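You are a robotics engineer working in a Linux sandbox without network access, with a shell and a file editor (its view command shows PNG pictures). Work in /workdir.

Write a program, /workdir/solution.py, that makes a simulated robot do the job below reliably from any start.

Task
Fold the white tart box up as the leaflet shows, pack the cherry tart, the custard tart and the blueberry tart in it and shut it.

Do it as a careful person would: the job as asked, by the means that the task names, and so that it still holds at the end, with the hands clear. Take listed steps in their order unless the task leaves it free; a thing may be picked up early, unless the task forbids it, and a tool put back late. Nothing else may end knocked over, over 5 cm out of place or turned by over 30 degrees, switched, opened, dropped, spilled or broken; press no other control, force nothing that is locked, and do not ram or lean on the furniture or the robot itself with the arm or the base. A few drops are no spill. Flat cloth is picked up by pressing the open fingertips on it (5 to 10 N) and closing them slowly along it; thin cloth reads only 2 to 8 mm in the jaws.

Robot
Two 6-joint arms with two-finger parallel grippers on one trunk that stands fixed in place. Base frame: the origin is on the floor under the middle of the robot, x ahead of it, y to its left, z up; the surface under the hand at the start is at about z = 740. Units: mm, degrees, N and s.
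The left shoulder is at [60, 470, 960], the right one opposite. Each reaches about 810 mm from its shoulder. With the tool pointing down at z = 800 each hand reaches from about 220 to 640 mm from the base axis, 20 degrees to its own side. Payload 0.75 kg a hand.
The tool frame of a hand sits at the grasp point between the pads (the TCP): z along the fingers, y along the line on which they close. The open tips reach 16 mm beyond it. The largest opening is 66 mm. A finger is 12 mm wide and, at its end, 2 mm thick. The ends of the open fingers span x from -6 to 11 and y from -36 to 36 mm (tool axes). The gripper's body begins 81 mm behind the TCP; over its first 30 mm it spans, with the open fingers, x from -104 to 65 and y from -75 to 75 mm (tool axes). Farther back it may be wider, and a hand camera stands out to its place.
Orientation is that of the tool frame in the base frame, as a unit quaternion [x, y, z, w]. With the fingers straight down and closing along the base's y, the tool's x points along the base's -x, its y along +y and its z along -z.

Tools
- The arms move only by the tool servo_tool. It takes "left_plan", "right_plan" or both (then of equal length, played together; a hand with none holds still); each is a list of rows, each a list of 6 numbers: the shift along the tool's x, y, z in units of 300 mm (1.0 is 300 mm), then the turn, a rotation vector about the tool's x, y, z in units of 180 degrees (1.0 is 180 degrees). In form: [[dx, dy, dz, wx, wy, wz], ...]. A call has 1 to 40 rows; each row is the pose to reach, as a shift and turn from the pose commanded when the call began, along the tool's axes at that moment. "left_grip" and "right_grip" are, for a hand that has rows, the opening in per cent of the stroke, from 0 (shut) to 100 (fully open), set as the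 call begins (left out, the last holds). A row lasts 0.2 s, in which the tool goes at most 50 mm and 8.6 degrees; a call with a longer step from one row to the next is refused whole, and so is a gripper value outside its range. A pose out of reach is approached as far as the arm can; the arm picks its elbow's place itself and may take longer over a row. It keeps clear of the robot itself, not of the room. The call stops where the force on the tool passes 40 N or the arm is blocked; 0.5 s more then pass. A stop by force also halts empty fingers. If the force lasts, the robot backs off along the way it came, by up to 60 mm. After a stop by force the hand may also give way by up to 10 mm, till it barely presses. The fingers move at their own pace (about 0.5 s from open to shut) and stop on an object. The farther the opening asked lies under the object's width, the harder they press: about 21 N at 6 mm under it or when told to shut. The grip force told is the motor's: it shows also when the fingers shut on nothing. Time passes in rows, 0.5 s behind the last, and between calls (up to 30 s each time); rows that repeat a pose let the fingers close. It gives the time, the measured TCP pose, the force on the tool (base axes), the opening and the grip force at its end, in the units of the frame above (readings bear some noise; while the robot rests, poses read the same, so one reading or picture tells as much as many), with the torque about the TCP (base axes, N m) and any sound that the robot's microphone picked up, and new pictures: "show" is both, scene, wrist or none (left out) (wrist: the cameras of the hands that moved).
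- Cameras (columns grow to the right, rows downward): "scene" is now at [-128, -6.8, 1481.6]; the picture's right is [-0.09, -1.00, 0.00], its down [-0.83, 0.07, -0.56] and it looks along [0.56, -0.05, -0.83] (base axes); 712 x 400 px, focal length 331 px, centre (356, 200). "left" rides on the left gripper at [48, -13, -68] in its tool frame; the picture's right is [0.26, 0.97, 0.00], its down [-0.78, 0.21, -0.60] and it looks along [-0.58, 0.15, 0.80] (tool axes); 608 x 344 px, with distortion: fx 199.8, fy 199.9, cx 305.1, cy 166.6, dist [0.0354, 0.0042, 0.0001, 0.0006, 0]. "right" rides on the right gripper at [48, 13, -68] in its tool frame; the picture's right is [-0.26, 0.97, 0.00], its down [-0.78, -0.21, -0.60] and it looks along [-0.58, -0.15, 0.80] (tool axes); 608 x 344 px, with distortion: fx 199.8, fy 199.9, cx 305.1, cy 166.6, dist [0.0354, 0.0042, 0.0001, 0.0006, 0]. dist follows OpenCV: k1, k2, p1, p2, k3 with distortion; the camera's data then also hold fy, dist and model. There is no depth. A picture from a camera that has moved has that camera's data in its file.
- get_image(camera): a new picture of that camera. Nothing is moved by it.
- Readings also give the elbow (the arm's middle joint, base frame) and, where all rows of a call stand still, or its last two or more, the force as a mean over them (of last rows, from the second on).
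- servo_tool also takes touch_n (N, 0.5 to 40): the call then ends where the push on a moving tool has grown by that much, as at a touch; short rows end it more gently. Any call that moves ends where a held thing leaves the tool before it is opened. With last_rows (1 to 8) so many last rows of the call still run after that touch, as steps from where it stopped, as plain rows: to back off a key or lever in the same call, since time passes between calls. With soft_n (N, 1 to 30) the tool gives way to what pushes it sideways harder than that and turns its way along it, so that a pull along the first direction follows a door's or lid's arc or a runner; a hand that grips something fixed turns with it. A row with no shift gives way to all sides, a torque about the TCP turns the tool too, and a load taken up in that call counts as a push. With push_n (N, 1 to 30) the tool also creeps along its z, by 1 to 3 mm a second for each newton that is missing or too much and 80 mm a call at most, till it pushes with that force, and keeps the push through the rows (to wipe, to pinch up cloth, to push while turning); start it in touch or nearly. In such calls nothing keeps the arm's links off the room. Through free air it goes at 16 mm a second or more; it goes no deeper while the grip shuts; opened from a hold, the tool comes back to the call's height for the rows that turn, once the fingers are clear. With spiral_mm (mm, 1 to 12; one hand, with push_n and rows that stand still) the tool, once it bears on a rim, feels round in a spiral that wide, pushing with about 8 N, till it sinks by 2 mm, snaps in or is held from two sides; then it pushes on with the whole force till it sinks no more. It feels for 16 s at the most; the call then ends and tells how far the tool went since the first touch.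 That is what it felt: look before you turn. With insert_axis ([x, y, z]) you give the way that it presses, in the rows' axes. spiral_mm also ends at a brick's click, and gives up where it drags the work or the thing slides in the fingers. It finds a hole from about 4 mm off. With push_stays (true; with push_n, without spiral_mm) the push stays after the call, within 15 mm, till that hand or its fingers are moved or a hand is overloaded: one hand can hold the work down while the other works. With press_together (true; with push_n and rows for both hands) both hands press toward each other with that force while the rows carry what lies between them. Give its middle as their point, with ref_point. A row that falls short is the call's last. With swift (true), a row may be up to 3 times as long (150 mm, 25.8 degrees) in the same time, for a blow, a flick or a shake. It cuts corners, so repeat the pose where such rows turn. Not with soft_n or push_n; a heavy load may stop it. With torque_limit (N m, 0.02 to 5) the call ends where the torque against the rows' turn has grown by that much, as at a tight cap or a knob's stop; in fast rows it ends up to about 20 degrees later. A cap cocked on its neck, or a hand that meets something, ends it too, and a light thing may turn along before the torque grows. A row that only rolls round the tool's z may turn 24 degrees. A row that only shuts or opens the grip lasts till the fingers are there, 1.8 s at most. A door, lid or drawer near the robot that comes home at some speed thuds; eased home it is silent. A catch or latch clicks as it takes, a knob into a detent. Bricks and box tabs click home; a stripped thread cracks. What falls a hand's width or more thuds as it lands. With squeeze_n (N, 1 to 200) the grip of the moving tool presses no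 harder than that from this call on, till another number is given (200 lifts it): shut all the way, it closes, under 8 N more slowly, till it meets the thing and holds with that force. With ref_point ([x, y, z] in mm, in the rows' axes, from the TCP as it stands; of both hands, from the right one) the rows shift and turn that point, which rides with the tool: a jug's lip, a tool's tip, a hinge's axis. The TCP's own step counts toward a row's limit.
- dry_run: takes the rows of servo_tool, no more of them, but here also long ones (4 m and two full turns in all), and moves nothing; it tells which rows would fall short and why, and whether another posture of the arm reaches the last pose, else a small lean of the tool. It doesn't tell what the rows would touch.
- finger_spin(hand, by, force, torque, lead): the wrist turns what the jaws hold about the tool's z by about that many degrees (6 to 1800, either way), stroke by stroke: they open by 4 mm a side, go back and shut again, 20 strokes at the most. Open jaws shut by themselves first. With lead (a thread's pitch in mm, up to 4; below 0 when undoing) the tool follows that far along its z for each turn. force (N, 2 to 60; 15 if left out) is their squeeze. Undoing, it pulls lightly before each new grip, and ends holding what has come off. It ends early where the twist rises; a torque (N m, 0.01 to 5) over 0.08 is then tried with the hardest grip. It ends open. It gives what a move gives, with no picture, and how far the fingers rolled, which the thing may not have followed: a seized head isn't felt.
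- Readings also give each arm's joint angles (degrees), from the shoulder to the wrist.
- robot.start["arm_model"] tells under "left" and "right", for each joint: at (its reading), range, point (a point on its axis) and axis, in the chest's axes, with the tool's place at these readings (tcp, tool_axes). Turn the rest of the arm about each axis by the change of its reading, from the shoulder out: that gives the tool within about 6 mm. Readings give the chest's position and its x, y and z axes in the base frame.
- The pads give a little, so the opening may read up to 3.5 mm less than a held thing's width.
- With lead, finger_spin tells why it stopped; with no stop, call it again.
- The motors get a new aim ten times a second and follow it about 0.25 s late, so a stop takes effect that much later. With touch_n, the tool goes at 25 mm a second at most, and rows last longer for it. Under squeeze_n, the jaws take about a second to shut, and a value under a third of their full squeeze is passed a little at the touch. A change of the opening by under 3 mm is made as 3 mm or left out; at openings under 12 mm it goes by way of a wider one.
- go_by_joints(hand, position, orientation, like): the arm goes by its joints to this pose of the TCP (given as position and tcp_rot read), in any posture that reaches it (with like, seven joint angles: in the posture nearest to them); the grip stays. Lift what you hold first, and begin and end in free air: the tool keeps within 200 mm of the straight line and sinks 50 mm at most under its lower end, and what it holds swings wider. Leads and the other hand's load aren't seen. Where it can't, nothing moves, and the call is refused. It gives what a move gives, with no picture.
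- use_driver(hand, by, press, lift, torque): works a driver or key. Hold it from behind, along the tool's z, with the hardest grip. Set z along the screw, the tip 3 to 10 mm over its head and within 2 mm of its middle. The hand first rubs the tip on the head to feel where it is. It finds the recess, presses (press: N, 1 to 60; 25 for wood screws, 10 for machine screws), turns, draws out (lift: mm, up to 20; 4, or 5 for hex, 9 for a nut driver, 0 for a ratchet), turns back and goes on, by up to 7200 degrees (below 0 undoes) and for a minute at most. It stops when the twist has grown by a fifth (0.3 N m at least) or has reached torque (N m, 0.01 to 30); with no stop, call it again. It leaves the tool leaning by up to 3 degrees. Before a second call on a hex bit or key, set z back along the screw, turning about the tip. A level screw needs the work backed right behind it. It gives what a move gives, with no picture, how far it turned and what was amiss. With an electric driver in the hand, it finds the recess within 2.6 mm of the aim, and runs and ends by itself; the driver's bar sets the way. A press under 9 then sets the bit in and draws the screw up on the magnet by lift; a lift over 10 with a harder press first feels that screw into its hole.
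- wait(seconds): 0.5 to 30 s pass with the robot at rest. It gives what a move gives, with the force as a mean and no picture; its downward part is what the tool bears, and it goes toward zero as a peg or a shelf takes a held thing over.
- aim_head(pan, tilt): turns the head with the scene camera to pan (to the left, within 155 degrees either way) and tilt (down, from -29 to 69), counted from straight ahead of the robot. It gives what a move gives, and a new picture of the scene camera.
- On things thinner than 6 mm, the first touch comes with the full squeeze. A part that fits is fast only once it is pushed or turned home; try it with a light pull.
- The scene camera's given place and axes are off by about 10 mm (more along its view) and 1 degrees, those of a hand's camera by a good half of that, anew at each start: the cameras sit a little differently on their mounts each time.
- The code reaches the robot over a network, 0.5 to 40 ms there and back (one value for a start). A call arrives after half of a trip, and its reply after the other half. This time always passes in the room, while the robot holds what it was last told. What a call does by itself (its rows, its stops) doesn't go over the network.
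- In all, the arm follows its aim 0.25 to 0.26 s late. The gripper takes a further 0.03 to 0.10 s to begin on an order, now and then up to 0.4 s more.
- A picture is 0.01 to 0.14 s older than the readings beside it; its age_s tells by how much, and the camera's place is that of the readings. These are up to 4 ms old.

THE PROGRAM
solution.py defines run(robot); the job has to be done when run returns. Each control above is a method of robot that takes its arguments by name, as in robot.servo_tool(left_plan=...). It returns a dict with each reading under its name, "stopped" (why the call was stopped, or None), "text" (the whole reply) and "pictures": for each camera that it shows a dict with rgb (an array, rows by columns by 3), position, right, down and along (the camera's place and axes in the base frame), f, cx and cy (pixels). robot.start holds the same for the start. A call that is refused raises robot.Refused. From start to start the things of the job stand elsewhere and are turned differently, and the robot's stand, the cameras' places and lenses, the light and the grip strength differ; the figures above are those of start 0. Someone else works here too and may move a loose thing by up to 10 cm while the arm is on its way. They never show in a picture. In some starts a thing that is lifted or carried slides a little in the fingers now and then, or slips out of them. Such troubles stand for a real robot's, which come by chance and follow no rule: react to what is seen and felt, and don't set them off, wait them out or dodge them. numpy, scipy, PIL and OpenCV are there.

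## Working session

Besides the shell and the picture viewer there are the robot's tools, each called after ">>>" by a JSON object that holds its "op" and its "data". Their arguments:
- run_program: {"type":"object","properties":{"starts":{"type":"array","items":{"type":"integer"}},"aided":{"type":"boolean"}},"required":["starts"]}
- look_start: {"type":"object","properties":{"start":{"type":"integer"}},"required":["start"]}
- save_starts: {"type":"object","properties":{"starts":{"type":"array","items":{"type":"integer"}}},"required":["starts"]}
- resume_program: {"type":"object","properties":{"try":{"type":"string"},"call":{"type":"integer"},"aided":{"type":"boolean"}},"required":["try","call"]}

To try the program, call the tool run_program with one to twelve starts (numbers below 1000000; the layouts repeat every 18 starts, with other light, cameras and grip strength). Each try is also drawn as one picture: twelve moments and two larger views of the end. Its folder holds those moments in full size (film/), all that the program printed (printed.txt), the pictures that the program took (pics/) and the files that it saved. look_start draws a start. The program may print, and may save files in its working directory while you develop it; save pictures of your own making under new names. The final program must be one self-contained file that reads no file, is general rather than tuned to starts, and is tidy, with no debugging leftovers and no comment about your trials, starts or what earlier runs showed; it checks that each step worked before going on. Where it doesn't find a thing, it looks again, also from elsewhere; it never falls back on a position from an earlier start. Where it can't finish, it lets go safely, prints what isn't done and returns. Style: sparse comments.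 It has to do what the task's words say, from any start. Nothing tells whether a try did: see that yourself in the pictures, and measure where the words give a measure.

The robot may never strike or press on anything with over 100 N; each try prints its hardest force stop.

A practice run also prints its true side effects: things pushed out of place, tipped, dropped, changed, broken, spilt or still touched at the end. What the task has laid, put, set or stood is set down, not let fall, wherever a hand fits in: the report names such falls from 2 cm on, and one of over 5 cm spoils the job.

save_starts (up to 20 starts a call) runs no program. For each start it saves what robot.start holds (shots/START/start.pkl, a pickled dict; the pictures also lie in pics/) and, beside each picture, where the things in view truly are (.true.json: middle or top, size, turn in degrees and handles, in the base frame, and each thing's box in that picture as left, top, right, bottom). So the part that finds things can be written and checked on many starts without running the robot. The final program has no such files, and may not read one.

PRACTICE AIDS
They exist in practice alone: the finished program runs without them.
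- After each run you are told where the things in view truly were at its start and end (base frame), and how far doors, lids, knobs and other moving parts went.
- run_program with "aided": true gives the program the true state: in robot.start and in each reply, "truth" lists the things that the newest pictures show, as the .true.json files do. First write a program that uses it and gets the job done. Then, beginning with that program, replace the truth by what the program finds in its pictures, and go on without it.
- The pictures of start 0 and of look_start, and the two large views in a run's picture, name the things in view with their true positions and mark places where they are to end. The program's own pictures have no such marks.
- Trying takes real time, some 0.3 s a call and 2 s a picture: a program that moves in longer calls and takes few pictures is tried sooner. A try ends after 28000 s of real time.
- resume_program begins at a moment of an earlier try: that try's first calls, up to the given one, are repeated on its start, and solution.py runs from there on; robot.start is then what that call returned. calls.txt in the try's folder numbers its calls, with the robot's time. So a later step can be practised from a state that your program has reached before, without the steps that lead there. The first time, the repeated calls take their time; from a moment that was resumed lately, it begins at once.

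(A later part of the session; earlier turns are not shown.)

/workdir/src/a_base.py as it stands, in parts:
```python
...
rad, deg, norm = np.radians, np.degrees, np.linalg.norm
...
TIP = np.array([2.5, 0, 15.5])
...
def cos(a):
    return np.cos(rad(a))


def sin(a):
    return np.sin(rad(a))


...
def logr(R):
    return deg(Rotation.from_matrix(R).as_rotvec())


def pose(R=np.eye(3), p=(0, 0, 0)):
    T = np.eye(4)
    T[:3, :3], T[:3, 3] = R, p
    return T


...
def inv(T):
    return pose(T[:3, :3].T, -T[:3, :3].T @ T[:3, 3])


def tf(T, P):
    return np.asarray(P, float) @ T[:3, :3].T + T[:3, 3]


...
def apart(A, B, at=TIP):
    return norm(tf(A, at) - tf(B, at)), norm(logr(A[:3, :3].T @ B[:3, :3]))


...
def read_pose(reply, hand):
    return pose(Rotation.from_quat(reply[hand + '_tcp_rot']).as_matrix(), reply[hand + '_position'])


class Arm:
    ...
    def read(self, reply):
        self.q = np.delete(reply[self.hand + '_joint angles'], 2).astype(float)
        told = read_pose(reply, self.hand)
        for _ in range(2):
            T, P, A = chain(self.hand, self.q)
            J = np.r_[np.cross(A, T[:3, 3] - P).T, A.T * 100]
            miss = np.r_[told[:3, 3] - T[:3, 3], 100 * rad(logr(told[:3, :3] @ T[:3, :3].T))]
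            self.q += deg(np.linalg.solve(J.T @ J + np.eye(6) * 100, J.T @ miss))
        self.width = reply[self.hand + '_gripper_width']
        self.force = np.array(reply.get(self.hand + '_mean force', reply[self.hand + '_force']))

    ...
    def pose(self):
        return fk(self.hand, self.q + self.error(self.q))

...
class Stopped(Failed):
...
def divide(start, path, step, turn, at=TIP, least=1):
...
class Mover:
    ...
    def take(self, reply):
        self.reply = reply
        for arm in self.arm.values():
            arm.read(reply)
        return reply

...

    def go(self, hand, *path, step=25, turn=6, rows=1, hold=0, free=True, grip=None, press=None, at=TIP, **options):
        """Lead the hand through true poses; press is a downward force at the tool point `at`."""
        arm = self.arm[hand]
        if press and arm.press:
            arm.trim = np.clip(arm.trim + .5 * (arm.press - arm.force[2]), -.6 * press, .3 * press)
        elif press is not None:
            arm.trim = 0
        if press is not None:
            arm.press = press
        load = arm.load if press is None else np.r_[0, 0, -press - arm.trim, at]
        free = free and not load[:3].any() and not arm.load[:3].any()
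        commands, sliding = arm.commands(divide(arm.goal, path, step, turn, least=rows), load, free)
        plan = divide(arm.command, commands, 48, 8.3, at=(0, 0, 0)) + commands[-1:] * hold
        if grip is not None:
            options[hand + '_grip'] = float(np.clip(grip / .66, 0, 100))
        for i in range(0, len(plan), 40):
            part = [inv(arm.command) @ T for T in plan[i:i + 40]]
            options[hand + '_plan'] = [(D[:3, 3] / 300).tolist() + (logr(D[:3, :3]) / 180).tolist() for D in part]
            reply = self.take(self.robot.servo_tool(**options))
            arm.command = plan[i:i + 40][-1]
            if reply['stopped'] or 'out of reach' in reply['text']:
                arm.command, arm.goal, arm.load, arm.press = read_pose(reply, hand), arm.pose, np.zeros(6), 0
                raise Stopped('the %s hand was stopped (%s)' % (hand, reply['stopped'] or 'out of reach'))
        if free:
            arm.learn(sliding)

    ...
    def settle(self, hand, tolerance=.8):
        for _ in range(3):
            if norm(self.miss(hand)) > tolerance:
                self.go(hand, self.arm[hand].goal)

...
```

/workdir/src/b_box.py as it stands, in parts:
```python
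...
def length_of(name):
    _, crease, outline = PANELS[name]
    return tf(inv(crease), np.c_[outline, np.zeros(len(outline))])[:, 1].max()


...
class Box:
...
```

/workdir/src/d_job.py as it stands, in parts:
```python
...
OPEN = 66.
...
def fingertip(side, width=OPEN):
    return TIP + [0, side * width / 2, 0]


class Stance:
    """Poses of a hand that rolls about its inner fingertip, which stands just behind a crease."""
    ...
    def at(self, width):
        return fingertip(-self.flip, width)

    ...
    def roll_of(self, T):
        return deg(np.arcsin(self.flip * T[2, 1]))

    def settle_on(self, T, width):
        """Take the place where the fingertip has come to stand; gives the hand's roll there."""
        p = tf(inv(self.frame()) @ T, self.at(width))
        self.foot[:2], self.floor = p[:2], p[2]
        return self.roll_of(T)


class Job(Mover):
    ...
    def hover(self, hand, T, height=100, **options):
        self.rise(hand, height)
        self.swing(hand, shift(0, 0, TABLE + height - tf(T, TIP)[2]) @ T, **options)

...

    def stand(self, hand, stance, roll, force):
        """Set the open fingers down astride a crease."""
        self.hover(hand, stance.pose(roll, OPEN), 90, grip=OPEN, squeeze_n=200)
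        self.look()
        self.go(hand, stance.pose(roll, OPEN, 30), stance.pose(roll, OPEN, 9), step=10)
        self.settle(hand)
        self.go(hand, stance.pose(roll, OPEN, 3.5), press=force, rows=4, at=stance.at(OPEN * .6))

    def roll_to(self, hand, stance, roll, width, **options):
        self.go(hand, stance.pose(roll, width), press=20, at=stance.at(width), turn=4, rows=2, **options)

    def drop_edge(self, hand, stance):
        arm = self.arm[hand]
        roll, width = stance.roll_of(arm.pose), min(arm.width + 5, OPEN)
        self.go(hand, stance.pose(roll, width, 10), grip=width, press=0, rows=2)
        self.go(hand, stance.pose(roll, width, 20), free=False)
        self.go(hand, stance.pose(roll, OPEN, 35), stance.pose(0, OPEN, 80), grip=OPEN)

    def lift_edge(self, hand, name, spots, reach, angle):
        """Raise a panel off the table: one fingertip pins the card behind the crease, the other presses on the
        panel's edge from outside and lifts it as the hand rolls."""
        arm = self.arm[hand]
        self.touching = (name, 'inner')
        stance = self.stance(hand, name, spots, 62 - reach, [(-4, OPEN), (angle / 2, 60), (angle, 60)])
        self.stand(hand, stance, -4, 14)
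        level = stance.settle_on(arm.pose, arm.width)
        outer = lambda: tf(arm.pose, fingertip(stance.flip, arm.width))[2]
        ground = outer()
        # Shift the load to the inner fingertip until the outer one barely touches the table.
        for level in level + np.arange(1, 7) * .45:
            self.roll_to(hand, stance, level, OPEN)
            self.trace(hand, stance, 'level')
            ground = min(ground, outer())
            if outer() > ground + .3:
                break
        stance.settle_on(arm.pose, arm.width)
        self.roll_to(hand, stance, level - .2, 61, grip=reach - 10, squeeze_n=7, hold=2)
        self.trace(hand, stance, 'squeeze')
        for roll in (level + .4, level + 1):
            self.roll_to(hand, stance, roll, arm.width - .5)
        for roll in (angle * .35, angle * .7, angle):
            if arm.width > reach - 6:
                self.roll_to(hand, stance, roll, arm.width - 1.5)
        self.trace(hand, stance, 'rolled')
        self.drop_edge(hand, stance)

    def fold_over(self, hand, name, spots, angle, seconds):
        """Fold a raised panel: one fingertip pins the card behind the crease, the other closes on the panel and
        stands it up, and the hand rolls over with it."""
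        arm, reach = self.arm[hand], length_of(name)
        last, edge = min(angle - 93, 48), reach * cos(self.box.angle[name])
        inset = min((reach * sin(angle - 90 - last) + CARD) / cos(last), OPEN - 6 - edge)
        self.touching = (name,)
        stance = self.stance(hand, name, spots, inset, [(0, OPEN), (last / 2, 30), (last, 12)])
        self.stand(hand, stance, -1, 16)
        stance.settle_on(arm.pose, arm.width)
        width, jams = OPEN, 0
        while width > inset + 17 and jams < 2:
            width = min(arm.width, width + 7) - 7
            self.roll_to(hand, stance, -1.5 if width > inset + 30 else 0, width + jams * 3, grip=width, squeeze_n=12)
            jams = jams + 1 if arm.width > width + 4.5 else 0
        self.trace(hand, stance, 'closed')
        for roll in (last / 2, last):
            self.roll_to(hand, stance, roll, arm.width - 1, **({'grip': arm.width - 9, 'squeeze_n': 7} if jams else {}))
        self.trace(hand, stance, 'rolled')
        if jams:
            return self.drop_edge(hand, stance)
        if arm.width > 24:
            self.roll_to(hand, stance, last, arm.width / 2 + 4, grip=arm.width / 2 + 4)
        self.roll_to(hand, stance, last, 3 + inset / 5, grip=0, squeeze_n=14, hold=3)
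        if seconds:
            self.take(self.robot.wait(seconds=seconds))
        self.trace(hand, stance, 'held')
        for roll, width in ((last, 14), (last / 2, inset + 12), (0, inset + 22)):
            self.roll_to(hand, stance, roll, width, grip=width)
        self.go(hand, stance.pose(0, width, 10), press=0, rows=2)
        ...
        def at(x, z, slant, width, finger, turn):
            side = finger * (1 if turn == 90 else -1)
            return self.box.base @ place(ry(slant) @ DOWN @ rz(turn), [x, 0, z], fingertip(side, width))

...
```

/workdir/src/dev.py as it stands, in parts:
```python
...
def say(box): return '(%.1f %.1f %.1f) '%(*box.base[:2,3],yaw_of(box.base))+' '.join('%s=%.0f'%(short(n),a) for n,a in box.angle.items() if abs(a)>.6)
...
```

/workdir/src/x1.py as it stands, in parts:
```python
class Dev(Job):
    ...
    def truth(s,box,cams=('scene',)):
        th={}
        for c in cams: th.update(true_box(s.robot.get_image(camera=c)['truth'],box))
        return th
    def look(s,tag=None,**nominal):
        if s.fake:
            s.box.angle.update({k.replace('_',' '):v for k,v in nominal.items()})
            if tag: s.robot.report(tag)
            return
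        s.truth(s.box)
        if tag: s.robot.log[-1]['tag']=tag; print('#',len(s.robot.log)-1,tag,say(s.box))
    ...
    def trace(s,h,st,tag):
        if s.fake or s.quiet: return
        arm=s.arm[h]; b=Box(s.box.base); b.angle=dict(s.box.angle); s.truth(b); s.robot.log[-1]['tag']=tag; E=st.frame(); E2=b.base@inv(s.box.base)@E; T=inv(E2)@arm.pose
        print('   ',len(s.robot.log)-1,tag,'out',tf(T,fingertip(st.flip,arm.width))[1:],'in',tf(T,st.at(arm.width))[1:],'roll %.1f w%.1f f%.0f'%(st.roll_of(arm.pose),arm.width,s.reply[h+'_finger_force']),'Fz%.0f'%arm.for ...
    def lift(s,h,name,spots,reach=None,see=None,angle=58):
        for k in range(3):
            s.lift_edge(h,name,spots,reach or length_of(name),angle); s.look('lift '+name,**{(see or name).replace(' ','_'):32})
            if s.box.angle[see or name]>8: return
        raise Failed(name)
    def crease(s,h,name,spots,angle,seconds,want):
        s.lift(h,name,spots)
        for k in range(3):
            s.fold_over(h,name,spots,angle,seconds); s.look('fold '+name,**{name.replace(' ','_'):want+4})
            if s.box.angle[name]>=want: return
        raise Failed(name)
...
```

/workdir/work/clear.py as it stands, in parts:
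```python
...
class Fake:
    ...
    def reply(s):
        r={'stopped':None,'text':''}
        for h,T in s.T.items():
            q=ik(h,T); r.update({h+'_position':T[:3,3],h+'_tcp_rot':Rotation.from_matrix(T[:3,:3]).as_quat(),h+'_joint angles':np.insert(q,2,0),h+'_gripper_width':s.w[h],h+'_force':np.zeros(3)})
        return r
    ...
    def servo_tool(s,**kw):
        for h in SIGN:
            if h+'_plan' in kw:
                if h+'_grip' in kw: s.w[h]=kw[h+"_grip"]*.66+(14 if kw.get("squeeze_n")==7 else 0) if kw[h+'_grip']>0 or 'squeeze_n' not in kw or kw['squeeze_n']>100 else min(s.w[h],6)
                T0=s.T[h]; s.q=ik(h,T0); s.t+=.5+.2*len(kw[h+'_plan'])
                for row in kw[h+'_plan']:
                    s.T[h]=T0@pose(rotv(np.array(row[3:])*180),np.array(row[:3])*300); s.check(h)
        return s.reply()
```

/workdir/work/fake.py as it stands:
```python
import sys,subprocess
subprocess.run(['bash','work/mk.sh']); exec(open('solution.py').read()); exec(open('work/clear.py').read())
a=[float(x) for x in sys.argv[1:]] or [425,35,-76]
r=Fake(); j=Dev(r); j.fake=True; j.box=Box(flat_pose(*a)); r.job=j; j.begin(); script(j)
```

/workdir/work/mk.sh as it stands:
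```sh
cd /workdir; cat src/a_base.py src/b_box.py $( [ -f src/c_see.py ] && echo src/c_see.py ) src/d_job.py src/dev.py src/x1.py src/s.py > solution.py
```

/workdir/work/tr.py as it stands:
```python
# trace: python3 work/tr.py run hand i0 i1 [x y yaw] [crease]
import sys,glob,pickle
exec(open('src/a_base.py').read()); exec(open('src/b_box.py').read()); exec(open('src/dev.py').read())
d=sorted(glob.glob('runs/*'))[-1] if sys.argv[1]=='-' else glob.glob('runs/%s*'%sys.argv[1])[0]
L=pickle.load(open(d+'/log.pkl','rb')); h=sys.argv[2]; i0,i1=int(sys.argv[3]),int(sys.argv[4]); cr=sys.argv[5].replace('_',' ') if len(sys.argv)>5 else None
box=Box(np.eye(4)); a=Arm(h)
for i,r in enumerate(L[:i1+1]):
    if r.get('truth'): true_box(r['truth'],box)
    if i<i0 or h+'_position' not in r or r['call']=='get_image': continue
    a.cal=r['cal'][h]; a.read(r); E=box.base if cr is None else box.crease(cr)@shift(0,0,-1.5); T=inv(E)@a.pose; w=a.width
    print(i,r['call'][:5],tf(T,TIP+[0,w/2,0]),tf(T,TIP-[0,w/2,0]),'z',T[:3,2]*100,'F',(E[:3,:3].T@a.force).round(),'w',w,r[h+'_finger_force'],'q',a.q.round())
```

```bash
cd /workdir; sed -n 27,34p runs/029*/printed.txt; python3 - <<'EOF'
import pickle,numpy as np,glob
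L=pickle.load(open(glob.glob('runs/029*')[0]+'/log.pkl','rb'))
for i in (3,146):
  for t in L[i]['truth']:
    if 'wing' in t['name'] or t['name'].endswith('lid'): print({k:v for k,v in t.items() if k not in('box',)})
EOF
python3 work/tr.py - left 137 146 far_wing | cut -c1-150
```

```text
    128 level out [47.3 -3.1] in [-18.3   0.1] roll -2.8 w65.7 f0 Fz16 dy0.0 ang 6
    130 level out [47.2 -3. ] in [-18.4  -0.1] roll -2.5 w65.7 f0 Fz17 dy0.0 ang 6
    132 level out [47.2 -3. ] in [-18.4  -0.3] roll -2.4 w65.7 f0 Fz19 dy0.0 ang 6
    134 level out [47.2 -2.2] in [-18.5  -0.2] roll -1.7 w65.7 f0 Fz18 dy0.0 ang 6
    136 squeeze out [46.4 -2.1] in [-18.4  -0.1] roll -1.7 w64.8 f6 Fz28 dy0.0 ang 6
    142 rolled out [ 8.7 40.1] in [-16.2   0.8] roll 57.6 w46.5 f4 Fz21 dy0.0 ang 86
# 146 lift far wing (455.8 55.3 -74.3) top=1 inn=1 bac=-3 lid=-5 ns=81 fs=84 fw=41 ffe=-5 fbe=-4
    159 closed out [33. 14.] in [-7.1 14.1] roll 0.4 w40.2 f2 Fz19 dy-14.7 ang 45
{'name': 'white tart box right lid wing', 'centre': [467.0, 278.0, 742.0], 'handles': [[480.0, 294.0, 742.0]], 'moves': 'turns', 'axis': [0.24, -0.97, 0.0], 'pivot': [448.0, 270.0, 742.0], 'now': 0.5, 'shut_open': [90.0, 0.0]}
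{'name': 'white tart box lid', 'centre': [371.0, 251.0, 742.0], 'moves': 'turns', 'axis': [0.97, 0.24, 0.0], 'pivot': [391.0, 169.0, 742.0], 'now': -0.0, 'shut_open': [90.0, 0.0]}
{'name': 'white tart box right lid wing', 'centre': [456.0, 297.0, 796.0], 'handles': [[467.0, 313.0, 792.0]], 'moves': 'turns', 'axis': [0.31, -0.95, 0.0], 'pivot': [438.0, 287.0, 801.0], 'now': 40.6, 'shut_open': [90.0, 0.0]}
{'name': 'white tart box lid', 'centre': [396.0, 273.0, 867.0], 'moves': 'turns', 'axis': [0.53, 0.18, -0.83], 'pivot': [423.0, 193.0, 867.0], 'now': -4.7, 'shut_open': [90.0, 0.0]}
{'name': 'white tart box left lid wing', 'centre': [342.0, 259.0, 951.0], 'handles': [[330.0, 268.0, 964.0]], 'moves': 'turns', 'axis': [-0.31, 0.95, 0.0], 'pivot': [354.0, 259.0, 933.0], 'now': 0.0, 'shut_open': [90.0, 0.0]}
137 servo [-1.7 46.3 -1.4] [ -2.1 -18.4   0. ] z [   0.3   -2.3 -100. ] F [ 4.  3. 18.] w 64.8 6.7 q [ 21.  35. 100.   5.  45. -52.]
138 servo [-1.7 46.4 -0.6] [ -2.1 -18.4   0.1] z [  -0.   -1. -100.] F [ 2.  3. 19.] w 64.8 6.5 q [ 21.  35. 101.   4.  44. -51.]
139 servo [-1.6 39.1 21.6] [ -1.9 -18.3   0.3] z [ -0.3  34.7 -93.8] F [ 3.  3. 22.] w 61.2 6.8 q [ 29.  28. 115. -31.  26. -13.]
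140 servo [-1.  23.6 35.8] [ -1.2 -17.7   0.6] z [ -0.2  64.7 -76.2] F [-2. -2. 28.] w 54.3 4.3 q [ 38.  29. 125. -85.  32.  48.]
141 servo [-1.1  8.7 40.1] [ -1.2 -16.2   0.8] z [ -0.4  84.4 -53.6] F [ 2.  2. 21.] w 46.5 3.9 q [  46.   36.  129. -102.   52.   73.]
143 servo [ 0.9 11.7 52.3] [ -0.5 -16.4   9. ] z [ -2.1  83.9 -54.4] F [ 1.  1. -4.] w 51.6 0.0 q [  46.   34.  130. -102.   51.   72.]
144 servo [ 3.3 12.  66.4] [  0.6 -15.9  23.1] z [ -3.9  84.1 -53.9] F [ 1.  1. -3.] w 51.6 0.2 q [  46.   32.  130. -100.   51.   70.]
145 servo [ 7.1 26.6 90.7] [  9.1 -39.3  90.5] z [-13.2  -0.2 -99.1] F [-2. -3.  1.] w 66.0 0.1 q [ 21.  25.  99.   3.  55. -50.]
```

View /workdir/runs/029_start8/film.png

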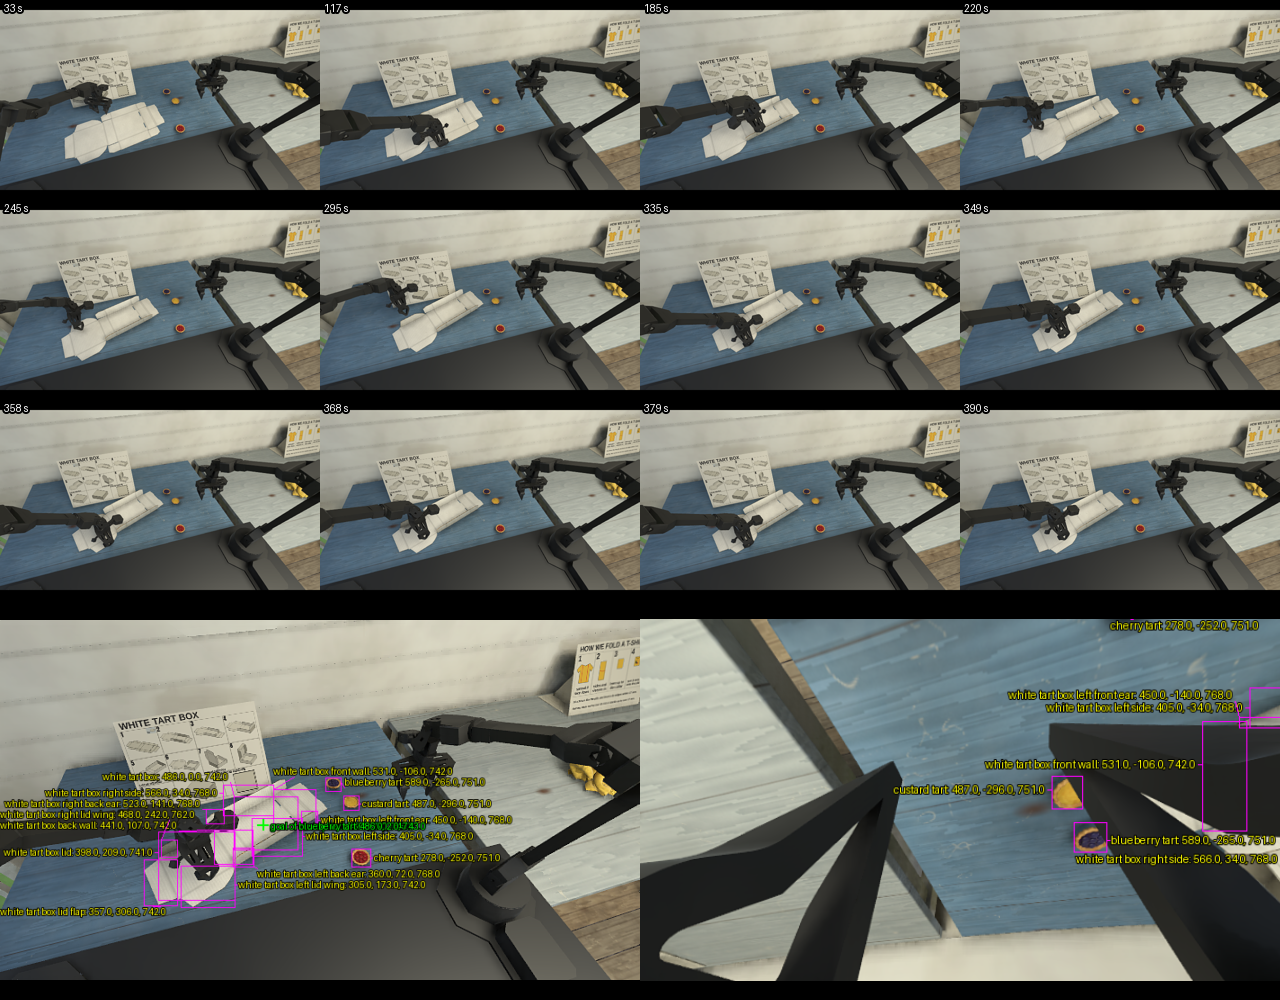

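```bash
cd /workdir; cat > src/s.py <<'EOF'
def trial(s,name,along,flip,d,sq,down,steps=(1,2.5,4,6,8,10)):
    hand='left'; arm=s.arm[hand]; L=length_of(name); s.touching=(name,)
    st=Stance(s.box,name,along,flip,0,d); W=L+d+5
    s.hover(hand,st.pose(-4,W),40,grip=W,squeeze_n=200); s.look()
    s.go(hand,st.pose(-4,W,9),step=10); s.settle(hand); s.go(hand,st.pose(-4,W,3.5),press=14,rows=4,at=st.at(W*.6))
    level=st.settle_on(arm.pose,arm.width); outer=lambda:tf(arm.pose,fingertip(flip,arm.width))[2]; g=outer()
    for level in level+np.arange(1,7)*.45:
        s.roll_to(hand,st,level,W); g=min(g,outer())
        if outer()>g+.3: break
    st.settle_on(arm.pose,arm.width)
    s.roll_to(hand,st,level-down,W-5,grip=L+d-12,squeeze_n=sq,hold=2)
    out=['%s d%d sq%d down%.1f:'%(name,d,sq,down)]
    def rep():
        b=Box(s.box.base); s.truth(b,(hand,)); a=b.angle[name]
        out.append('[%.1f° %.1f w%.1f f%.0f F%.0f]'%(a,outer()-g-L*sin(a),arm.width,s.reply[hand+'_finger_force'],arm.force[2]))
    rep(); w=arm.width
    for r in steps:
        s.roll_to(hand,st,level+r,arm.width-.3); rep()
        if arm.width<w-4: break
    print(*out)
    s.roll_to(hand,st,0,W,grip=W); s.go(hand,st.pose(0,W,12),press=0,rows=2); s.go(hand,st.pose(0,W,40))
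def script(s):
    for d,sq,down in ((16,7,.2),(16,7,1.),(16,11,.2),(16,4,.2),(7,7,.2),(7,7,1.),(7,11,.2),(2,7,.2)):
        trial(s,'near wing',0,1,d,sq,down)
    print(say(s.box))
EOF
python3 work/tr.py - left 210 210 near_wing | cut -c1-150; bash work/mk.sh; tail -1 runs/029*/calls.txt
```

```text
367 389.5 s get_image
```

>>> {"op": "resume_program", "data": {"try": "029_start8", "call": 367, "aided": true}}

```text
start 8: the program ran to its end; ended at 551 s after 219 calls; force stops 0; side effects: none; picture: runs/030_start8/film.png
truly, at the start (base frame, mm): white tart box middle [397.0, 5.0, 741.0], turned -4.0 degrees; cherry tart middle [278.0, -252.0, 751.0], turned 103.0 degrees; white tart box inside top [397.0, 6.0, 743.0], turned -4.0 degrees; custard tart middle [487.0, -296.0, 751.0], turned 114.0 degrees; blueberry tart middle [589.0, -265.0, 751.0], turned 117.0 degrees; white tart box left side middle [286.0, 12.0, 741.0], turned to -0.0 degrees (shut 90.0, open 0.0); white tart box left back ear middle [294.0, 127.0, 741.0], turned to 0.0 degrees (shut 90.0, open 0.0); white tart box left front ear middle [279.0, -103.0, 741.0], turned to -0.0 degrees (shut 90.0, open 0.0); white tart box back wall middle [404.0, 120.0, 741.0], turned to -0.0 degrees (shut 90.0, open 0.0); white tart box inner wall middle [385.0, -170.0, 741.0], turned to -0.0 degrees (shut 90.0, open 0.0); white tart box front wall middle [389.0, -111.0, 741.0], turned to -0.0 degrees (shut 90.0, open 0.0); white tart box wall top middle [387.0, -141.0, 741.0], turned to -0.0 degrees (shut 90.0, open 0.0); white tart box left lid wing middle [312.0, 240.0, 741.0], turned to 0.0 degrees (shut 90.0, open 0.0); white tart box right side middle [507.0, -3.0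, 741.0], turned to -0.0 degrees (shut 90.0, open 0.0); white tart box lid middle [411.0, 230.0, 741.0], turned to 0.0 degrees (shut 90.0, open 0.0); white tart box right back ear middle [514.0, 112.0, 741.0], turned to 0.0 degrees (shut 90.0, open 0.0)
truly, at the end (base frame, mm): white tart box middle [484.0, 5.0, 742.0], turned 22.0 degrees; cherry tart middle [278.0, -252.0, 751.0], turned 103.0 degrees; white tart box inside top [483.0, 6.0, 743.0], turned 22.0 degrees; custard tart middle [487.0, -296.0, 751.0], turned 114.0 degrees; blueberry tart middle [589.0, -265.0, 751.0], turned 117.0 degrees; white tart box left lid wing middle [303.0, 179.0, 742.0], turned to 0.5 degrees (shut 90.0, open 0.0); white tart box lid middle [397.0, 214.0, 741.0], turned to 0.0 degrees (shut 90.0, open 0.0); white tart box left back ear middle [358.0, 77.0, 768.0], turned to -0.4 degrees (shut 90.0, open 0.0); white tart box lid flap middle [357.0, 312.0, 742.0], turned to 0.1 degrees (shut 90.0, open 0.0); white tart box back wall middle [439.0, 112.0, 742.0], turned to -0.0 degrees (shut 90.0, open 0.0); white tart box right lid wing middle [467.0, 247.0, 762.0], turned to 96.6 degrees (shut 90.0, open 0.0); white tart box right back ear middle [522.0, 145.0, 768.0], turned to -3.9 degrees (shut 90.0, open 0.0); white tart box left side middle [402.0, -29.0, 768.0], turned to 80.6 degrees (shut 90.0, open 0.0); white tart box right side middle [564.0, 38.0, 768.0], turned to 83.6 degrees (shut 90.0, open 0.0); white tart box left front ear middle [446.0, -135.0, 768.0], turned to -0.4 degrees (shut 90.0, open 0.0); white tart box front wall middle [528.0, -102.0, 742.0], turned to -0.0 degrees (shut 90.0, open 0.0)
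truly, parts that move: white tart box left side turns from 90 (shut) to 0 (open) degrees: -0 at the start, -0 to 138 on the way, 80.6 at the end; white tart box left back ear turns from 90 (shut) to 0 (open) degrees: 0 at the start, -7 to 0.8 on the way, -0.4 at the end; white tart box left front ear turns from 90 (shut) to 0 (open) degrees: -0 at the start, -7.1 to 1.1 on the way, -0.4 at the end; white tart box back wall turns from 90 (shut) to 0 (open) degrees: -0 at the start, -2.8 to 0.1 on the way, -0 at the end; white tart box inner wall turns from 90 (shut) to 0 (open) degrees: -0 at the start, -0 to 1.2 on the way, 0.7 at the end; white tart box front wall turns from 90 (shut) to 0 (open) degrees: -0 at the start, -0.1 to 2.8 on the way, -0 at the end; white tart box wall top turns from 90 (shut) to 0 (open) degrees: -0 at the start, -0.1 to 1.3 on the way, 1 at the end; white tart box left lid wing turns from 90 (shut) to 0 (open) degrees: 0 at the start, 0 to 13.4 on the way, 0.5 at the end
# 3 begin (486.4 0.2 -67.2) ns=81 fs=84 fw=97 fbe=-4
near wing d16 sq7 down0.2: [0.1° -0.1 w58.5 f6 F31] [1.3° 0.0 w58.5 f6 F27] [3.4° 0.3 w58.5 f6 F19] [5.5° 0.3 w58.2 f5 F19] [7.9° 0.3 w58.2 f5 F23] [10.6° 0.4 w58.2 f5 F21] [0.0° 9.5 w49.5 f0 F19]
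near wing d16 sq7 down1.0: [0.0° 0.2 w58.8 f5 F24] [2.0° 0.0 w58.8 f5 F30] [4.3° 0.4 w58.8 f4 F18] [6.4° 0.4 w58.5 f7 F22] [8.8° 0.4 w58.5 f6 F21] [11.2° 0.5 w58.5 f6 F20] [11.6° 2.4 w58.5 f7 F20]
near wing d16 sq11 down0.2: [0.0° -0.1 w58.8 f10 F33] [1.5° -0.0 w58.8 f10 F22] [3.6° -0.1 w58.5 f10 F22] [5.4° -0.1 w58.5 f9 F20] [8.1° 0.0 w58.5 f9 F22] [10.8° -0.1 w58.2 f9 F22] [13.4° -0.0 w57.9 f9 F21]
near wing d16 sq4 down0.2: [0.1° 0.2 w58.8 f3 F34] [1.4° 0.3 w58.8 f3 F25] [3.4° 0.6 w58.5 f3 F18] [5.3° 0.6 w58.5 f2 F19] [1.2° 5.4 w48.6 f0 F17]
near wing d7 sq7 down0.2: [1.1° -0.4 w49.5 f8 F31] [2.3° -0.4 w49.5 f8 F24] [4.0° -0.1 w49.5 f8 F23] [5.7° -0.1 w49.5 f8 F23] [8.1° -0.2 w49.2 f7 F20] [10.3° -0.1 w49.2 f8 F21] [12.2° -0.0 w49.2 f7 F21]
near wing d7 sq7 down1.0: [0.0° -0.2 w49.5 f9 F36] [2.0° 0.1 w49.2 f8 F19] [3.8° -0.0 w49.2 f8 F29] [5.5° 0.2 w49.2 f8 F15] [7.9° 0.2 w48.9 f7 F20] [9.9° 0.1 w48.9 f7 F20] [12.2° 0.3 w48.9 f6 F20]
near wing d7 sq11 down0.2: [0.3° 0.3 w48.9 f9 F28] [2.0° 0.5 w48.6 f10 F29] [3.4° 0.5 w48.6 f10 F20] [5.3° 0.6 w48.6 f9 F21] [7.3° 0.6 w48.6 f9 F18] [9.4° 0.6 w48.3 f9 F25] [11.8° 0.7 w48.3 f9 F20]
near wing d2 sq7 down0.2: [0.2° 0.2 w44.7 f9 F27] [1.5° 0.2 w44.7 f9 F18] [3.1° 0.1 w44.4 f9 F22] [4.4° 0.4 w44.4 f8 F24] [6.6° 0.5 w44.4 f8 F21] [8.5° 0.4 w44.4 f8 F20] [10.5° 0.5 w44.4 f8 F20]
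(484.0 4.2 -67.5) ns=81 fs=84 fw=97 fbe=-4
```

```bash
cd /workdir; python3 - <<'EOF'
s=open('src/a_base.py').read()
s=s.replace("arm.trim = np.clip(arm.trim + .5 * (arm.press - arm.force[2]), -.6 * press, .3 * press)",
 "arm.trim = np.clip(arm.trim + min(2, 31 - norm(arm.force)), -.6 * press, 0)")
open('src/a_base.py','w').write(s)
s=open('src/d_job.py').read()
a=s.index("    def drop_edge"); b=s.index("    def fold_over")
new='''    def drop_edge(self, hand, stance):
        arm = self.arm[hand]
        roll = stance.roll_of(arm.pose)
        for width in np.linspace(arm.width, OPEN, 2 + int((OPEN - arm.width) / 12))[1:]:
            self.roll_to(hand, stance, roll, width, grip=width)
        self.go(hand, stance.pose(roll, OPEN, 10), press=0, rows=2)
        self.go(hand, stance.pose(roll, OPEN, 30), stance.pose(0, OPEN, 80))

    def lift_edge(self, hand, name, spots, reach, angle, squeeze):
        """Raise a panel off the table: one fingertip pins the card behind the crease, the other presses on the
        panel's edge from outside and lifts it as the hand rolls."""
        arm, inset = self.arm[hand], min(11, 62 - reach)
        width = reach + inset + 4
        self.touching = (name, 'inner')
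        stance = self.stance(hand, name, spots, inset, [(-4, OPEN), (angle / 2, 60), (angle, 60)])
        self.stand(hand, stance, -4, width, 14)
        level = stance.settle_on(arm.pose, arm.width)
        heights = lambda: tf(arm.pose, [fingertip(stance.flip, arm.width), stance.at(arm.width)])[:, 2]
        ground, inner = heights()
        # Shift the load to the inner fingertip until the outer one barely touches the table.
        for level in level + np.arange(1, 8) * .45:
            self.roll_to(hand, stance, level, width)
            before, (outer, inner) = inner, heights()
            ground = min(ground, outer)
            if outer > ground + .3 and inner > before - .25:
                break
        self.trace(hand, stance, 'level')
        stance.settle_on(arm.pose, arm.width)
        self.roll_to(hand, stance, level, width - 4, grip=reach - 10, squeeze_n=squeeze, hold=2)
        self.trace(hand, stance, 'squeeze')
        for roll in (level + .8, angle * .35, angle * .7, angle):
            if arm.width > reach - 6:
                self.roll_to(hand, stance, roll, arm.width - (roll > 5) * 2)
        self.trace(hand, stance, 'rolled')
        self.drop_edge(hand, stance)

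'''
s=s[:a]+new+s[b:]
s=s.replace('''    def stand(self, hand, stance, roll, force):''','''    def stand(self, hand, stance, roll, width, force):''')
a=s.index("        self.hover(hand, stance.pose(roll, OPEN), 90"); b=s.index("    def roll_to")
s=s[:a]+'''        self.hover(hand, stance.pose(roll, width), 90, grip=width, squeeze_n=200)
        self.look()
        self.go(hand, stance.pose(roll, width, 30), stance.pose(roll, width, 8), step=10)
        self.settle(hand)
        self.go(hand, stance.pose(roll, width, 3.5), press=force, rows=4, at=stance.at(width * .6))

'''+s[b:]
s=s.replace("self.stand(hand, stance, -1, 16)","self.stand(hand, stance, -1, OPEN, 16)")
open('src/d_job.py','w').write(s)
open('src/s.py','w').write('''def script(s):
    s.crease('left','near side',(65,45,25),141,10,80)
    s.crease('left','far wing',(0,30),154,10,88)
    s.crease('left','near wing',(-30,0),154,10,88)
    s.crease('left','flap',(0,30,-30),105,0,48)
''')
x=open('src/x1.py').read()
x=x.replace("reach or length_of(name),angle)","reach or length_of(name),angle,11+2*k)")
open('src/x1.py','w').write(x)
EOF
sed -i 's/(14 if kw.get("squeeze_n")==7 else 0)/(16 if kw.get("squeeze_n")==11 else 0)/' work/clear.py; python3 work/fake.py 425 35 -76 | head -3
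```

```text
lift near side         t= 21 joint 8 l J2 | table 11 l rail
fold near side         t= 53 joint 7 l J2 | table 12 l rail | box 3 l finger+1/near back ear
lift far wing          t= 77 table 10 l rail
```

>>> {"op": "resume_program", "data": {"try": "028_start8", "call": 98, "aided": true}}

```text
start 8: the program ran to its end; ended at 149 s after 42 calls; force stops 0; side effects: tart box is still touched; tart box left side is still touched; picture: runs/031_start8/film.png
truly, at the start (base frame, mm): white tart box middle [397.0, 5.0, 741.0], turned -4.0 degrees; cherry tart middle [278.0, -252.0, 751.0], turned 103.0 degrees; white tart box inside top [397.0, 6.0, 743.0], turned -4.0 degrees; custard tart middle [487.0, -296.0, 751.0], turned 114.0 degrees; blueberry tart middle [589.0, -265.0, 751.0], turned 117.0 degrees; white tart box left side middle [286.0, 12.0, 741.0], turned to -0.0 degrees (shut 90.0, open 0.0); white tart box left back ear middle [294.0, 127.0, 741.0], turned to 0.0 degrees (shut 90.0, open 0.0); white tart box left front ear middle [279.0, -103.0, 741.0], turned to -0.0 degrees (shut 90.0, open 0.0); white tart box back wall middle [404.0, 120.0, 741.0], turned to -0.0 degrees (shut 90.0, open 0.0); white tart box inner wall middle [385.0, -170.0, 741.0], turned to -0.0 degrees (shut 90.0, open 0.0); white tart box front wall middle [389.0, -111.0, 741.0], turned to -0.0 degrees (shut 90.0, open 0.0); white tart box wall top middle [387.0, -141.0, 741.0], turned to -0.0 degrees (shut 90.0, open 0.0); white tart box left lid wing middle [312.0, 240.0, 741.0], turned to 0.0 degrees (shut 90.0, open 0.0); white tart box right side middle [507.0, -3.0, 741.0], turned to -0.0 degrees (shut 90.0, open 0.0); white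 tart box lid middle [411.0, 230.0, 741.0], turned to 0.0 degrees (shut 90.0, open 0.0); white tart box right back ear middle [514.0, 112.0, 741.0], turned to 0.0 degrees (shut 90.0, open 0.0)
truly, at the end (base frame, mm): white tart box middle [436.0, 34.0, 741.0], turned 14.0 degrees; cherry tart middle [278.0, -252.0, 751.0], turned 103.0 degrees; white tart box inside top [436.0, 35.0, 743.0], turned 14.0 degrees; custard tart middle [487.0, -296.0, 751.0], turned 114.0 degrees; blueberry tart middle [589.0, -265.0, 751.0], turned 117.0 degrees; white tart box left back ear middle [327.0, 125.0, 768.0], turned to 0.6 degrees (shut 90.0, open 0.0); white tart box left side middle [355.0, 13.0, 768.0], turned to 91.3 degrees (shut 90.0, open 0.0); white tart box back wall middle [408.0, 146.0, 742.0], turned to 0.1 degrees (shut 90.0, open 0.0); white tart box left lid wing middle [283.0, 232.0, 742.0], turned to 0.2 degrees (shut 90.0, open 0.0); white tart box right back ear middle [494.0, 167.0, 768.0], turned to -4.2 degrees (shut 90.0, open 0.0); white tart box lid middle [381.0, 253.0, 742.0], turned to -0.2 degrees (shut 90.0, open 0.0); white tart box right side middle [520.0, 55.0, 768.0], turned to 84.2 degrees (shut 90.0, open 0.0); white tart box left front ear middle [383.0, -98.0, 768.0], turned to -0.6 degrees (shut 90.0, open 0.0); white tart box front wall middle [464.0, -79.0, 742.0], turned to 0.5 degrees (shut 90.0, open 0.0); white tart box wall top middle [472.0, -108.0, 742.0], turned to 0.4 degrees (shut 90.0, open 0.0); white tart box right lid wing middle [477.0, 281.0, 742.0], turned to 0.6 degrees (shut 90.0, open 0.0)
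truly, parts that move: white tart box left side turns from 90 (shut) to 0 (open) degrees: -0 at the start, -0 to 91.3 on the way, 91.3 at the end; white tart box left back ear turns from 90 (shut) to 0 (open) degrees: 0 at the start, 0 to 0.8 on the way, 0.6 at the end; white tart box left front ear turns from 90 (shut) to 0 (open) degrees: -0 at the start, -0.6 to -0 on the way, -0.6 at the end; white tart box back wall turns from 90 (shut) to 0 (open) degrees: -0 at the start, -0 to 0.7 on the way, 0.1 at the end; white tart box inner wall turns from 90 (shut) to 0 (open) degrees: -0 at the start, -0 to -0 on the way, -0 at the end; white tart box front wall turns from 90 (shut) to 0 (open) degrees: -0 at the start, -0.2 to 0.6 on the way, 0.5 at the end; white tart box wall top turns from 90 (shut) to 0 (open) degrees: -0 at the start, -0.1 to 0.4 on the way, 0.4 at the end; white tart box left lid wing turns from 90 (shut) to 0 (open) degrees: 0 at the start, 0 to 0.2 on the way, 0.2 at the end
# 3 begin (425.0 31.1 -76.2) ns=1 nbe=1 fs=85 ffe=-4 fbe=-4
    16 level out [57.8 -2.1] in [-8.2  0.3] roll -2.1 w66.0 f0 Fz23 dy0.0 ang 1
    18 squeeze out [51.8 -1.9] in [-8.2  0.1] roll -1.9 w60.0 f10 Fz35 dy0.1 ang 1
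    23 rolled out [25.2 43.3] in [-1.4  1.2] roll 57.7 w49.8 f9 Fz35 dy0.0 ang 60
# 28 lift near side (436.4 33.8 -76.0) ns=26 fs=84 ffe=-4 fbe=-4
    40 closed out [44.2 -1.1] in [-7.4  0.2] roll -1.4 w51.6 f10 Fz23 dy0.0 ang 27
  NOTE 42 ['stopped in row 6 (left hand): the held thing left the tool; the commanded pose is now the measured one'] stopped in row 6 (left hand): the held thing left the tool; the commanded pose is now the measured one
FAILED the left hand was stopped (stopped in row 6 (left hand): the held thing left the tool; the commanded pose is now the measured one)
```

```bash
cd /workdir; python3 - <<'EOF'
s=open('src/a_base.py').read()
a=s.index("        for i in range(0, len(plan), 40):"); b=s.index("        if free:\n            arm.learn")
s=s[:a]+'''        while plan:
            part, plan = plan[:40], plan[40:]
            steps = [inv(arm.command) @ T for T in part]
            options[hand + '_plan'] = [(D[:3, 3] / 300).tolist() + (logr(D[:3, :3]) / 180).tolist() for D in steps]
            reply = self.take(self.robot.servo_tool(**options))
            arm.command = read_pose(reply, hand) if reply['stopped'] else part[-1]
            if 'left the tool' in (reply['stopped'] or '') and not carrying:
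                nearest = np.argmin([sum(apart(arm.command, T)) for T in part])
                plan = divide(arm.command, part[nearest:] + plan, 48, 8.3, at=(0, 0, 0))
            elif reply['stopped'] or 'out of reach' in reply['text']:
                arm.command, arm.goal, arm.load, arm.press = read_pose(reply, hand), arm.pose, np.zeros(6), 0
                raise Stopped('the %s hand was stopped (%s)' % (hand, reply['stopped'] or 'out of reach'))
'''+s[b:]
s=s.replace("press=None, at=TIP, **options):","press=None, at=TIP,\n           carrying=False, **options):")
open('src/a_base.py','w').write(s)
s=open('src/d_job.py').read()
a=s.index("        width, jams = OPEN, 0"); b=s.index("        if arm.width > 24:")
s=s[:a]+'''        roll, stuck = -1.5, False
        for _ in range(14):
            if arm.width < inset * cos(roll) + 17:
                break
            if stuck and roll >= last:
                return self.drop_edge(hand, stance)
            roll, aim = min(roll + 17 * stuck, last), arm.width - 7
            self.roll_to(hand, stance, roll, aim + 3 * stuck, grip=aim, squeeze_n=12)
            stuck = arm.width > aim + 3.5 and arm.grip_force > 7
        self.trace(hand, stance, 'closed')
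        self.roll_to(hand, stance, last, arm.width)
'''+s[b:]
open('src/d_job.py','w').write(s)
s=open('src/a_base.py').read()
s=s.replace("        self.width = reply[self.hand + '_gripper_width']\n","        self.width, self.grip_force = reply[self.hand + '_gripper_width'], reply[self.hand + '_finger_force']\n")
open('src/a_base.py','w').write(s)
EOF
sed -i "s/h+'_force':np.zeros(3)/h+'_force':np.zeros(3),h+'_finger_force':0/" work/clear.py; sed -i 's/105,0,48/118,0,50/' src/s.py; python3 work/fake.py 425 35 -76 | head -3
```

```text
lift near side         t= 21 joint 8 l J2 | table 11 l rail
fold near side         t= 52 joint 7 l J2 | table 12 l rail | box 3 l finger+1/near back ear
lift far wing          t= 77 table 10 l rail
```

>>> {"op": "resume_program", "data": {"try": "028_start8", "call": 98, "aided": true}}

```text
start 8: the program ran to its end; ended at 354 s after 196 calls; force stops 1, the hardest at 44 N; side effects: tart box lid is still touched; picture: runs/032_start8/film.png
truly, at the start (base frame, mm): white tart box middle [397.0, 5.0, 741.0], turned -4.0 degrees; cherry tart middle [278.0, -252.0, 751.0], turned 103.0 degrees; white tart box inside top [397.0, 6.0, 743.0], turned -4.0 degrees; custard tart middle [487.0, -296.0, 751.0], turned 114.0 degrees; blueberry tart middle [589.0, -265.0, 751.0], turned 117.0 degrees; white tart box left side middle [286.0, 12.0, 741.0], turned to -0.0 degrees (shut 90.0, open 0.0); white tart box left back ear middle [294.0, 127.0, 741.0], turned to 0.0 degrees (shut 90.0, open 0.0); white tart box left front ear middle [279.0, -103.0, 741.0], turned to -0.0 degrees (shut 90.0, open 0.0); white tart box back wall middle [404.0, 120.0, 741.0], turned to -0.0 degrees (shut 90.0, open 0.0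); white tart box inner wall middle [385.0, -170.0, 741.0], turned to -0.0 degrees (shut 90.0, open 0.0); white tart box front wall middle [389.0, -111.0, 741.0], turned to -0.0 degrees (shut 90.0, open 0.0); white tart box wall top middle [387.0, -141.0, 741.0], turned to -0.0 degrees (shut 90.0, open 0.0); white tart box left lid wing middle [312.0, 240.0, 741.0], turned to 0.0 degrees (shut 90.0, open 0.0); white tart box right side middle [507.0, -3.0, 741.0], turned to -0.0 degrees (shut 90.0, open 0.0); white tart box lid middle [411.0, 230.0, 741.0], turned to 0.0 degrees (shut 90.0, open 0.0); white tart box right back ear middle [514.0, 112.0, 741.0], turned to 0.0 degrees (shut 90.0, open 0.0)
truly, at the end (base frame, mm): white tart box middle [414.0, 38.0, 742.0], turned 13.0 degrees; cherry tart middle [278.0, -252.0, 751.0], turned 103.0 degrees; white tart box inside top [414.0, 39.0, 744.0], turned 13.0 degrees; custard tart middle [487.0, -296.0, 751.0], turned 114.0 degrees; blueberry tart middle [589.0, -265.0, 751.0], turned 117.0 degrees; white tart box lid flap middle [340.0, 358.0, 754.0], turned to 29.2 degrees (shut 90.0, open 0.0); white tart box lid middle [363.0, 258.0, 743.0], turned to 0.0 degrees (shut 90.0, open 0.0); white tart box left lid wing middle [286.0, 244.0, 764.0], turned to 92.7 degrees (shut 90.0, open 0.0); white tart box back wall middle [388.0, 150.0, 742.0], turned to 0.1 degrees (shut 90.0, open 0.0); white tart box left back ear middle [302.0, 130.0, 768.0], turned to -0.5 degrees (shut 90.0, open 0.0); white tart box right back ear middle [475.0, 170.0, 768.0], turned to -4.3 degrees (shut 90.0, open 0.0); white tart box left side middle [328.0, 18.0, 768.0], turned to 80.5 degrees (shut 90.0, open 0.0); white tart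 box right side middle [499.0, 57.0, 769.0], turned to 83.7 degrees (shut 90.0, open 0.0); white tart box left front ear middle [354.0, -95.0, 768.0], turned to -0.4 degrees (shut 90.0, open 0.0); white tart box inner wall middle [453.0, -133.0, 742.0], turned to 0.3 degrees (shut 90.0, open 0.0); white tart box wall top middle [447.0, -104.0, 742.0], turned to 0.3 degrees (shut 90.0, open 0.0)
truly, parts that move: white tart box left side turns from 90 (shut) to 0 (open) degrees: -0 at the start, -0 to 137.7 on the way, 80.5 at the end; white tart box left back ear turns from 90 (shut) to 0 (open) degrees: 0 at the start, -6.3 to 0.8 on the way, -0.5 at the end; white tart box left front ear turns from 90 (shut) to 0 (open) degrees: -0 at the start, -6.3 to -0 on the way, -0.4 at the end; white tart box back wall turns from 90 (shut) to 0 (open) degrees: -0 at the start, -0.6 to 0.6 on the way, 0.1 at the end; white tart box inner wall turns from 90 (shut) to 0 (open) degrees: -0 at the start, -0 to 0.4 on the way, 0.3 at the end; white tart box front wall turns from 90 (shut) to 0 (open) degrees: -0 at the start, -0.2 to 0.1 on the way, -0.1 at the end; white tart box wall top turns from 90 (shut) to 0 (open) degrees: -0 at the start, -0.1 to 0.5 on the way, 0.3 at the end; white tart box left lid wing turns from 90 (shut) to 0 (open) degrees: 0 at the start, 0 to 155.3 on the way, 92.7 at the end
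left the tool; the commanded pose is now the measured one
  NOTE 41 ['stopped in row 1 (left hand): the held thing left the tool; the commanded pose is now the measured one'] stopped in row 1 (left hand): the held thing left the tool; the commanded pose is now the measured one
    45 closed out [ 7.3 17. ] in [-7.1  1.3] roll 47.4 w21.3 f0 Fz23 dy0.2 ang 112
    49 held out [-5.   3.1] in [-6.8  1.1] roll 47.5 w2.7 f12 Fz24 dy0.8 ang 138
# 55 fold near side (436.3 34.2 -76.3) ns=82 fs=84 fw=1 ffe=-4 fbe=-4
    68 level out [47.1 -2.3] in [-13.4   0.1] roll -2.3 w60.6 f0 Fz12 dy-0.0 ang 1
    70 squeeze out [46.2 -2.2] in [-13.7   0.1] roll -2.3 w60.0 f9 Fz11 dy-0.0 ang 1
    74 rolled out [15.2 22.8] in [-11.3   0.8] roll 39.7 w34.5 f0 Fz21 dy-1.3 ang 9
# 80 lift far wing (435.4 34.8 -76.0) ns=81 fs=84 fw=9 ffe=-4 fbe=-4
# 98 fold far wing (404.0 32.4 -78.8) ns=81 fs=84 fw=29 ffe=-4 fbe=-4
    113 closed out [ 9.4 -0.1] in [-22.7   0.5] roll -1.0 w32.1 f2 Fz15 dy0.0 ang 76
    118 held out [-18.2   6.6] in [-23.6   0.6] roll 48.3 w8.1 f19 Fz27 dy0.2 ang 159
# 124 fold far wing (402.8 32.9 -78.8) ns=81 fs=84 fw=95 ffe=-4 fbe=-4
    136 level out [48.7 -1.4] in [-12.2   1.3] roll -2.5 w60.9 f0 Fz19 dy-0.1 ang 1
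    138 squeeze out [43.8 -1.3] in [-12.   1.] roll -2.4 w55.8 f9 Fz28 dy1.7 ang 1
    143 rolled out [17.2 38.1] in [-5.3  1.2] roll 58.6 w43.2 f9 Fz29 dy0.8 ang 65
# 148 lift near wing (414.8 36.5 -77.1) ns=80 nw=30 fs=84 fw=95 ffe=-4 fbe=-4
    163 closed out [9.3 9.5] in [-21.   1.] roll 15.7 w31.5 f0 Fz29 dy0.1 ang 86
    168 held out [-17.7   6.5] in [-22.7   0.9] roll 48.2 w7.5 f16 Fz30 dy1.1 ang 155
# 174 fold near wing (413.9 37.0 -77.0) ns=80 nw=93 fs=84 fw=95 ffe=-4 fbe=-4
    187 level out [50.6 -2.1] in [-10.9   0.3] roll -2.2 w61.5 f1 Fz12 dy0.0 ang 0
    189 squeeze out [45.4 -2.1] in [-10.6  -0. ] roll -2.1 w56.1 f10 Fz25 dy0.4 ang 0
    194 rolled out [19.7 37.3] in [-1.8  0.6] roll 59.6 w42.6 f9 Fz29 dy0.4 ang 65
  NOTE 196 ['stopped in row 2 (left hand): the force on the tool passed its limit at 44 N (the readings are from after the stop); the commanded pose is now the measured one'] stopped in row 2 (left hand): the force on the tool passed its limit at 44 N (the readings are from after the stop); the commanded pose is now the measured one
FAILED the left hand was stopped (stopped in row 2 (left hand): the force on the tool passed its limit at 44 N (the readings are from after the stop); the commanded pose is now the measured one)
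```

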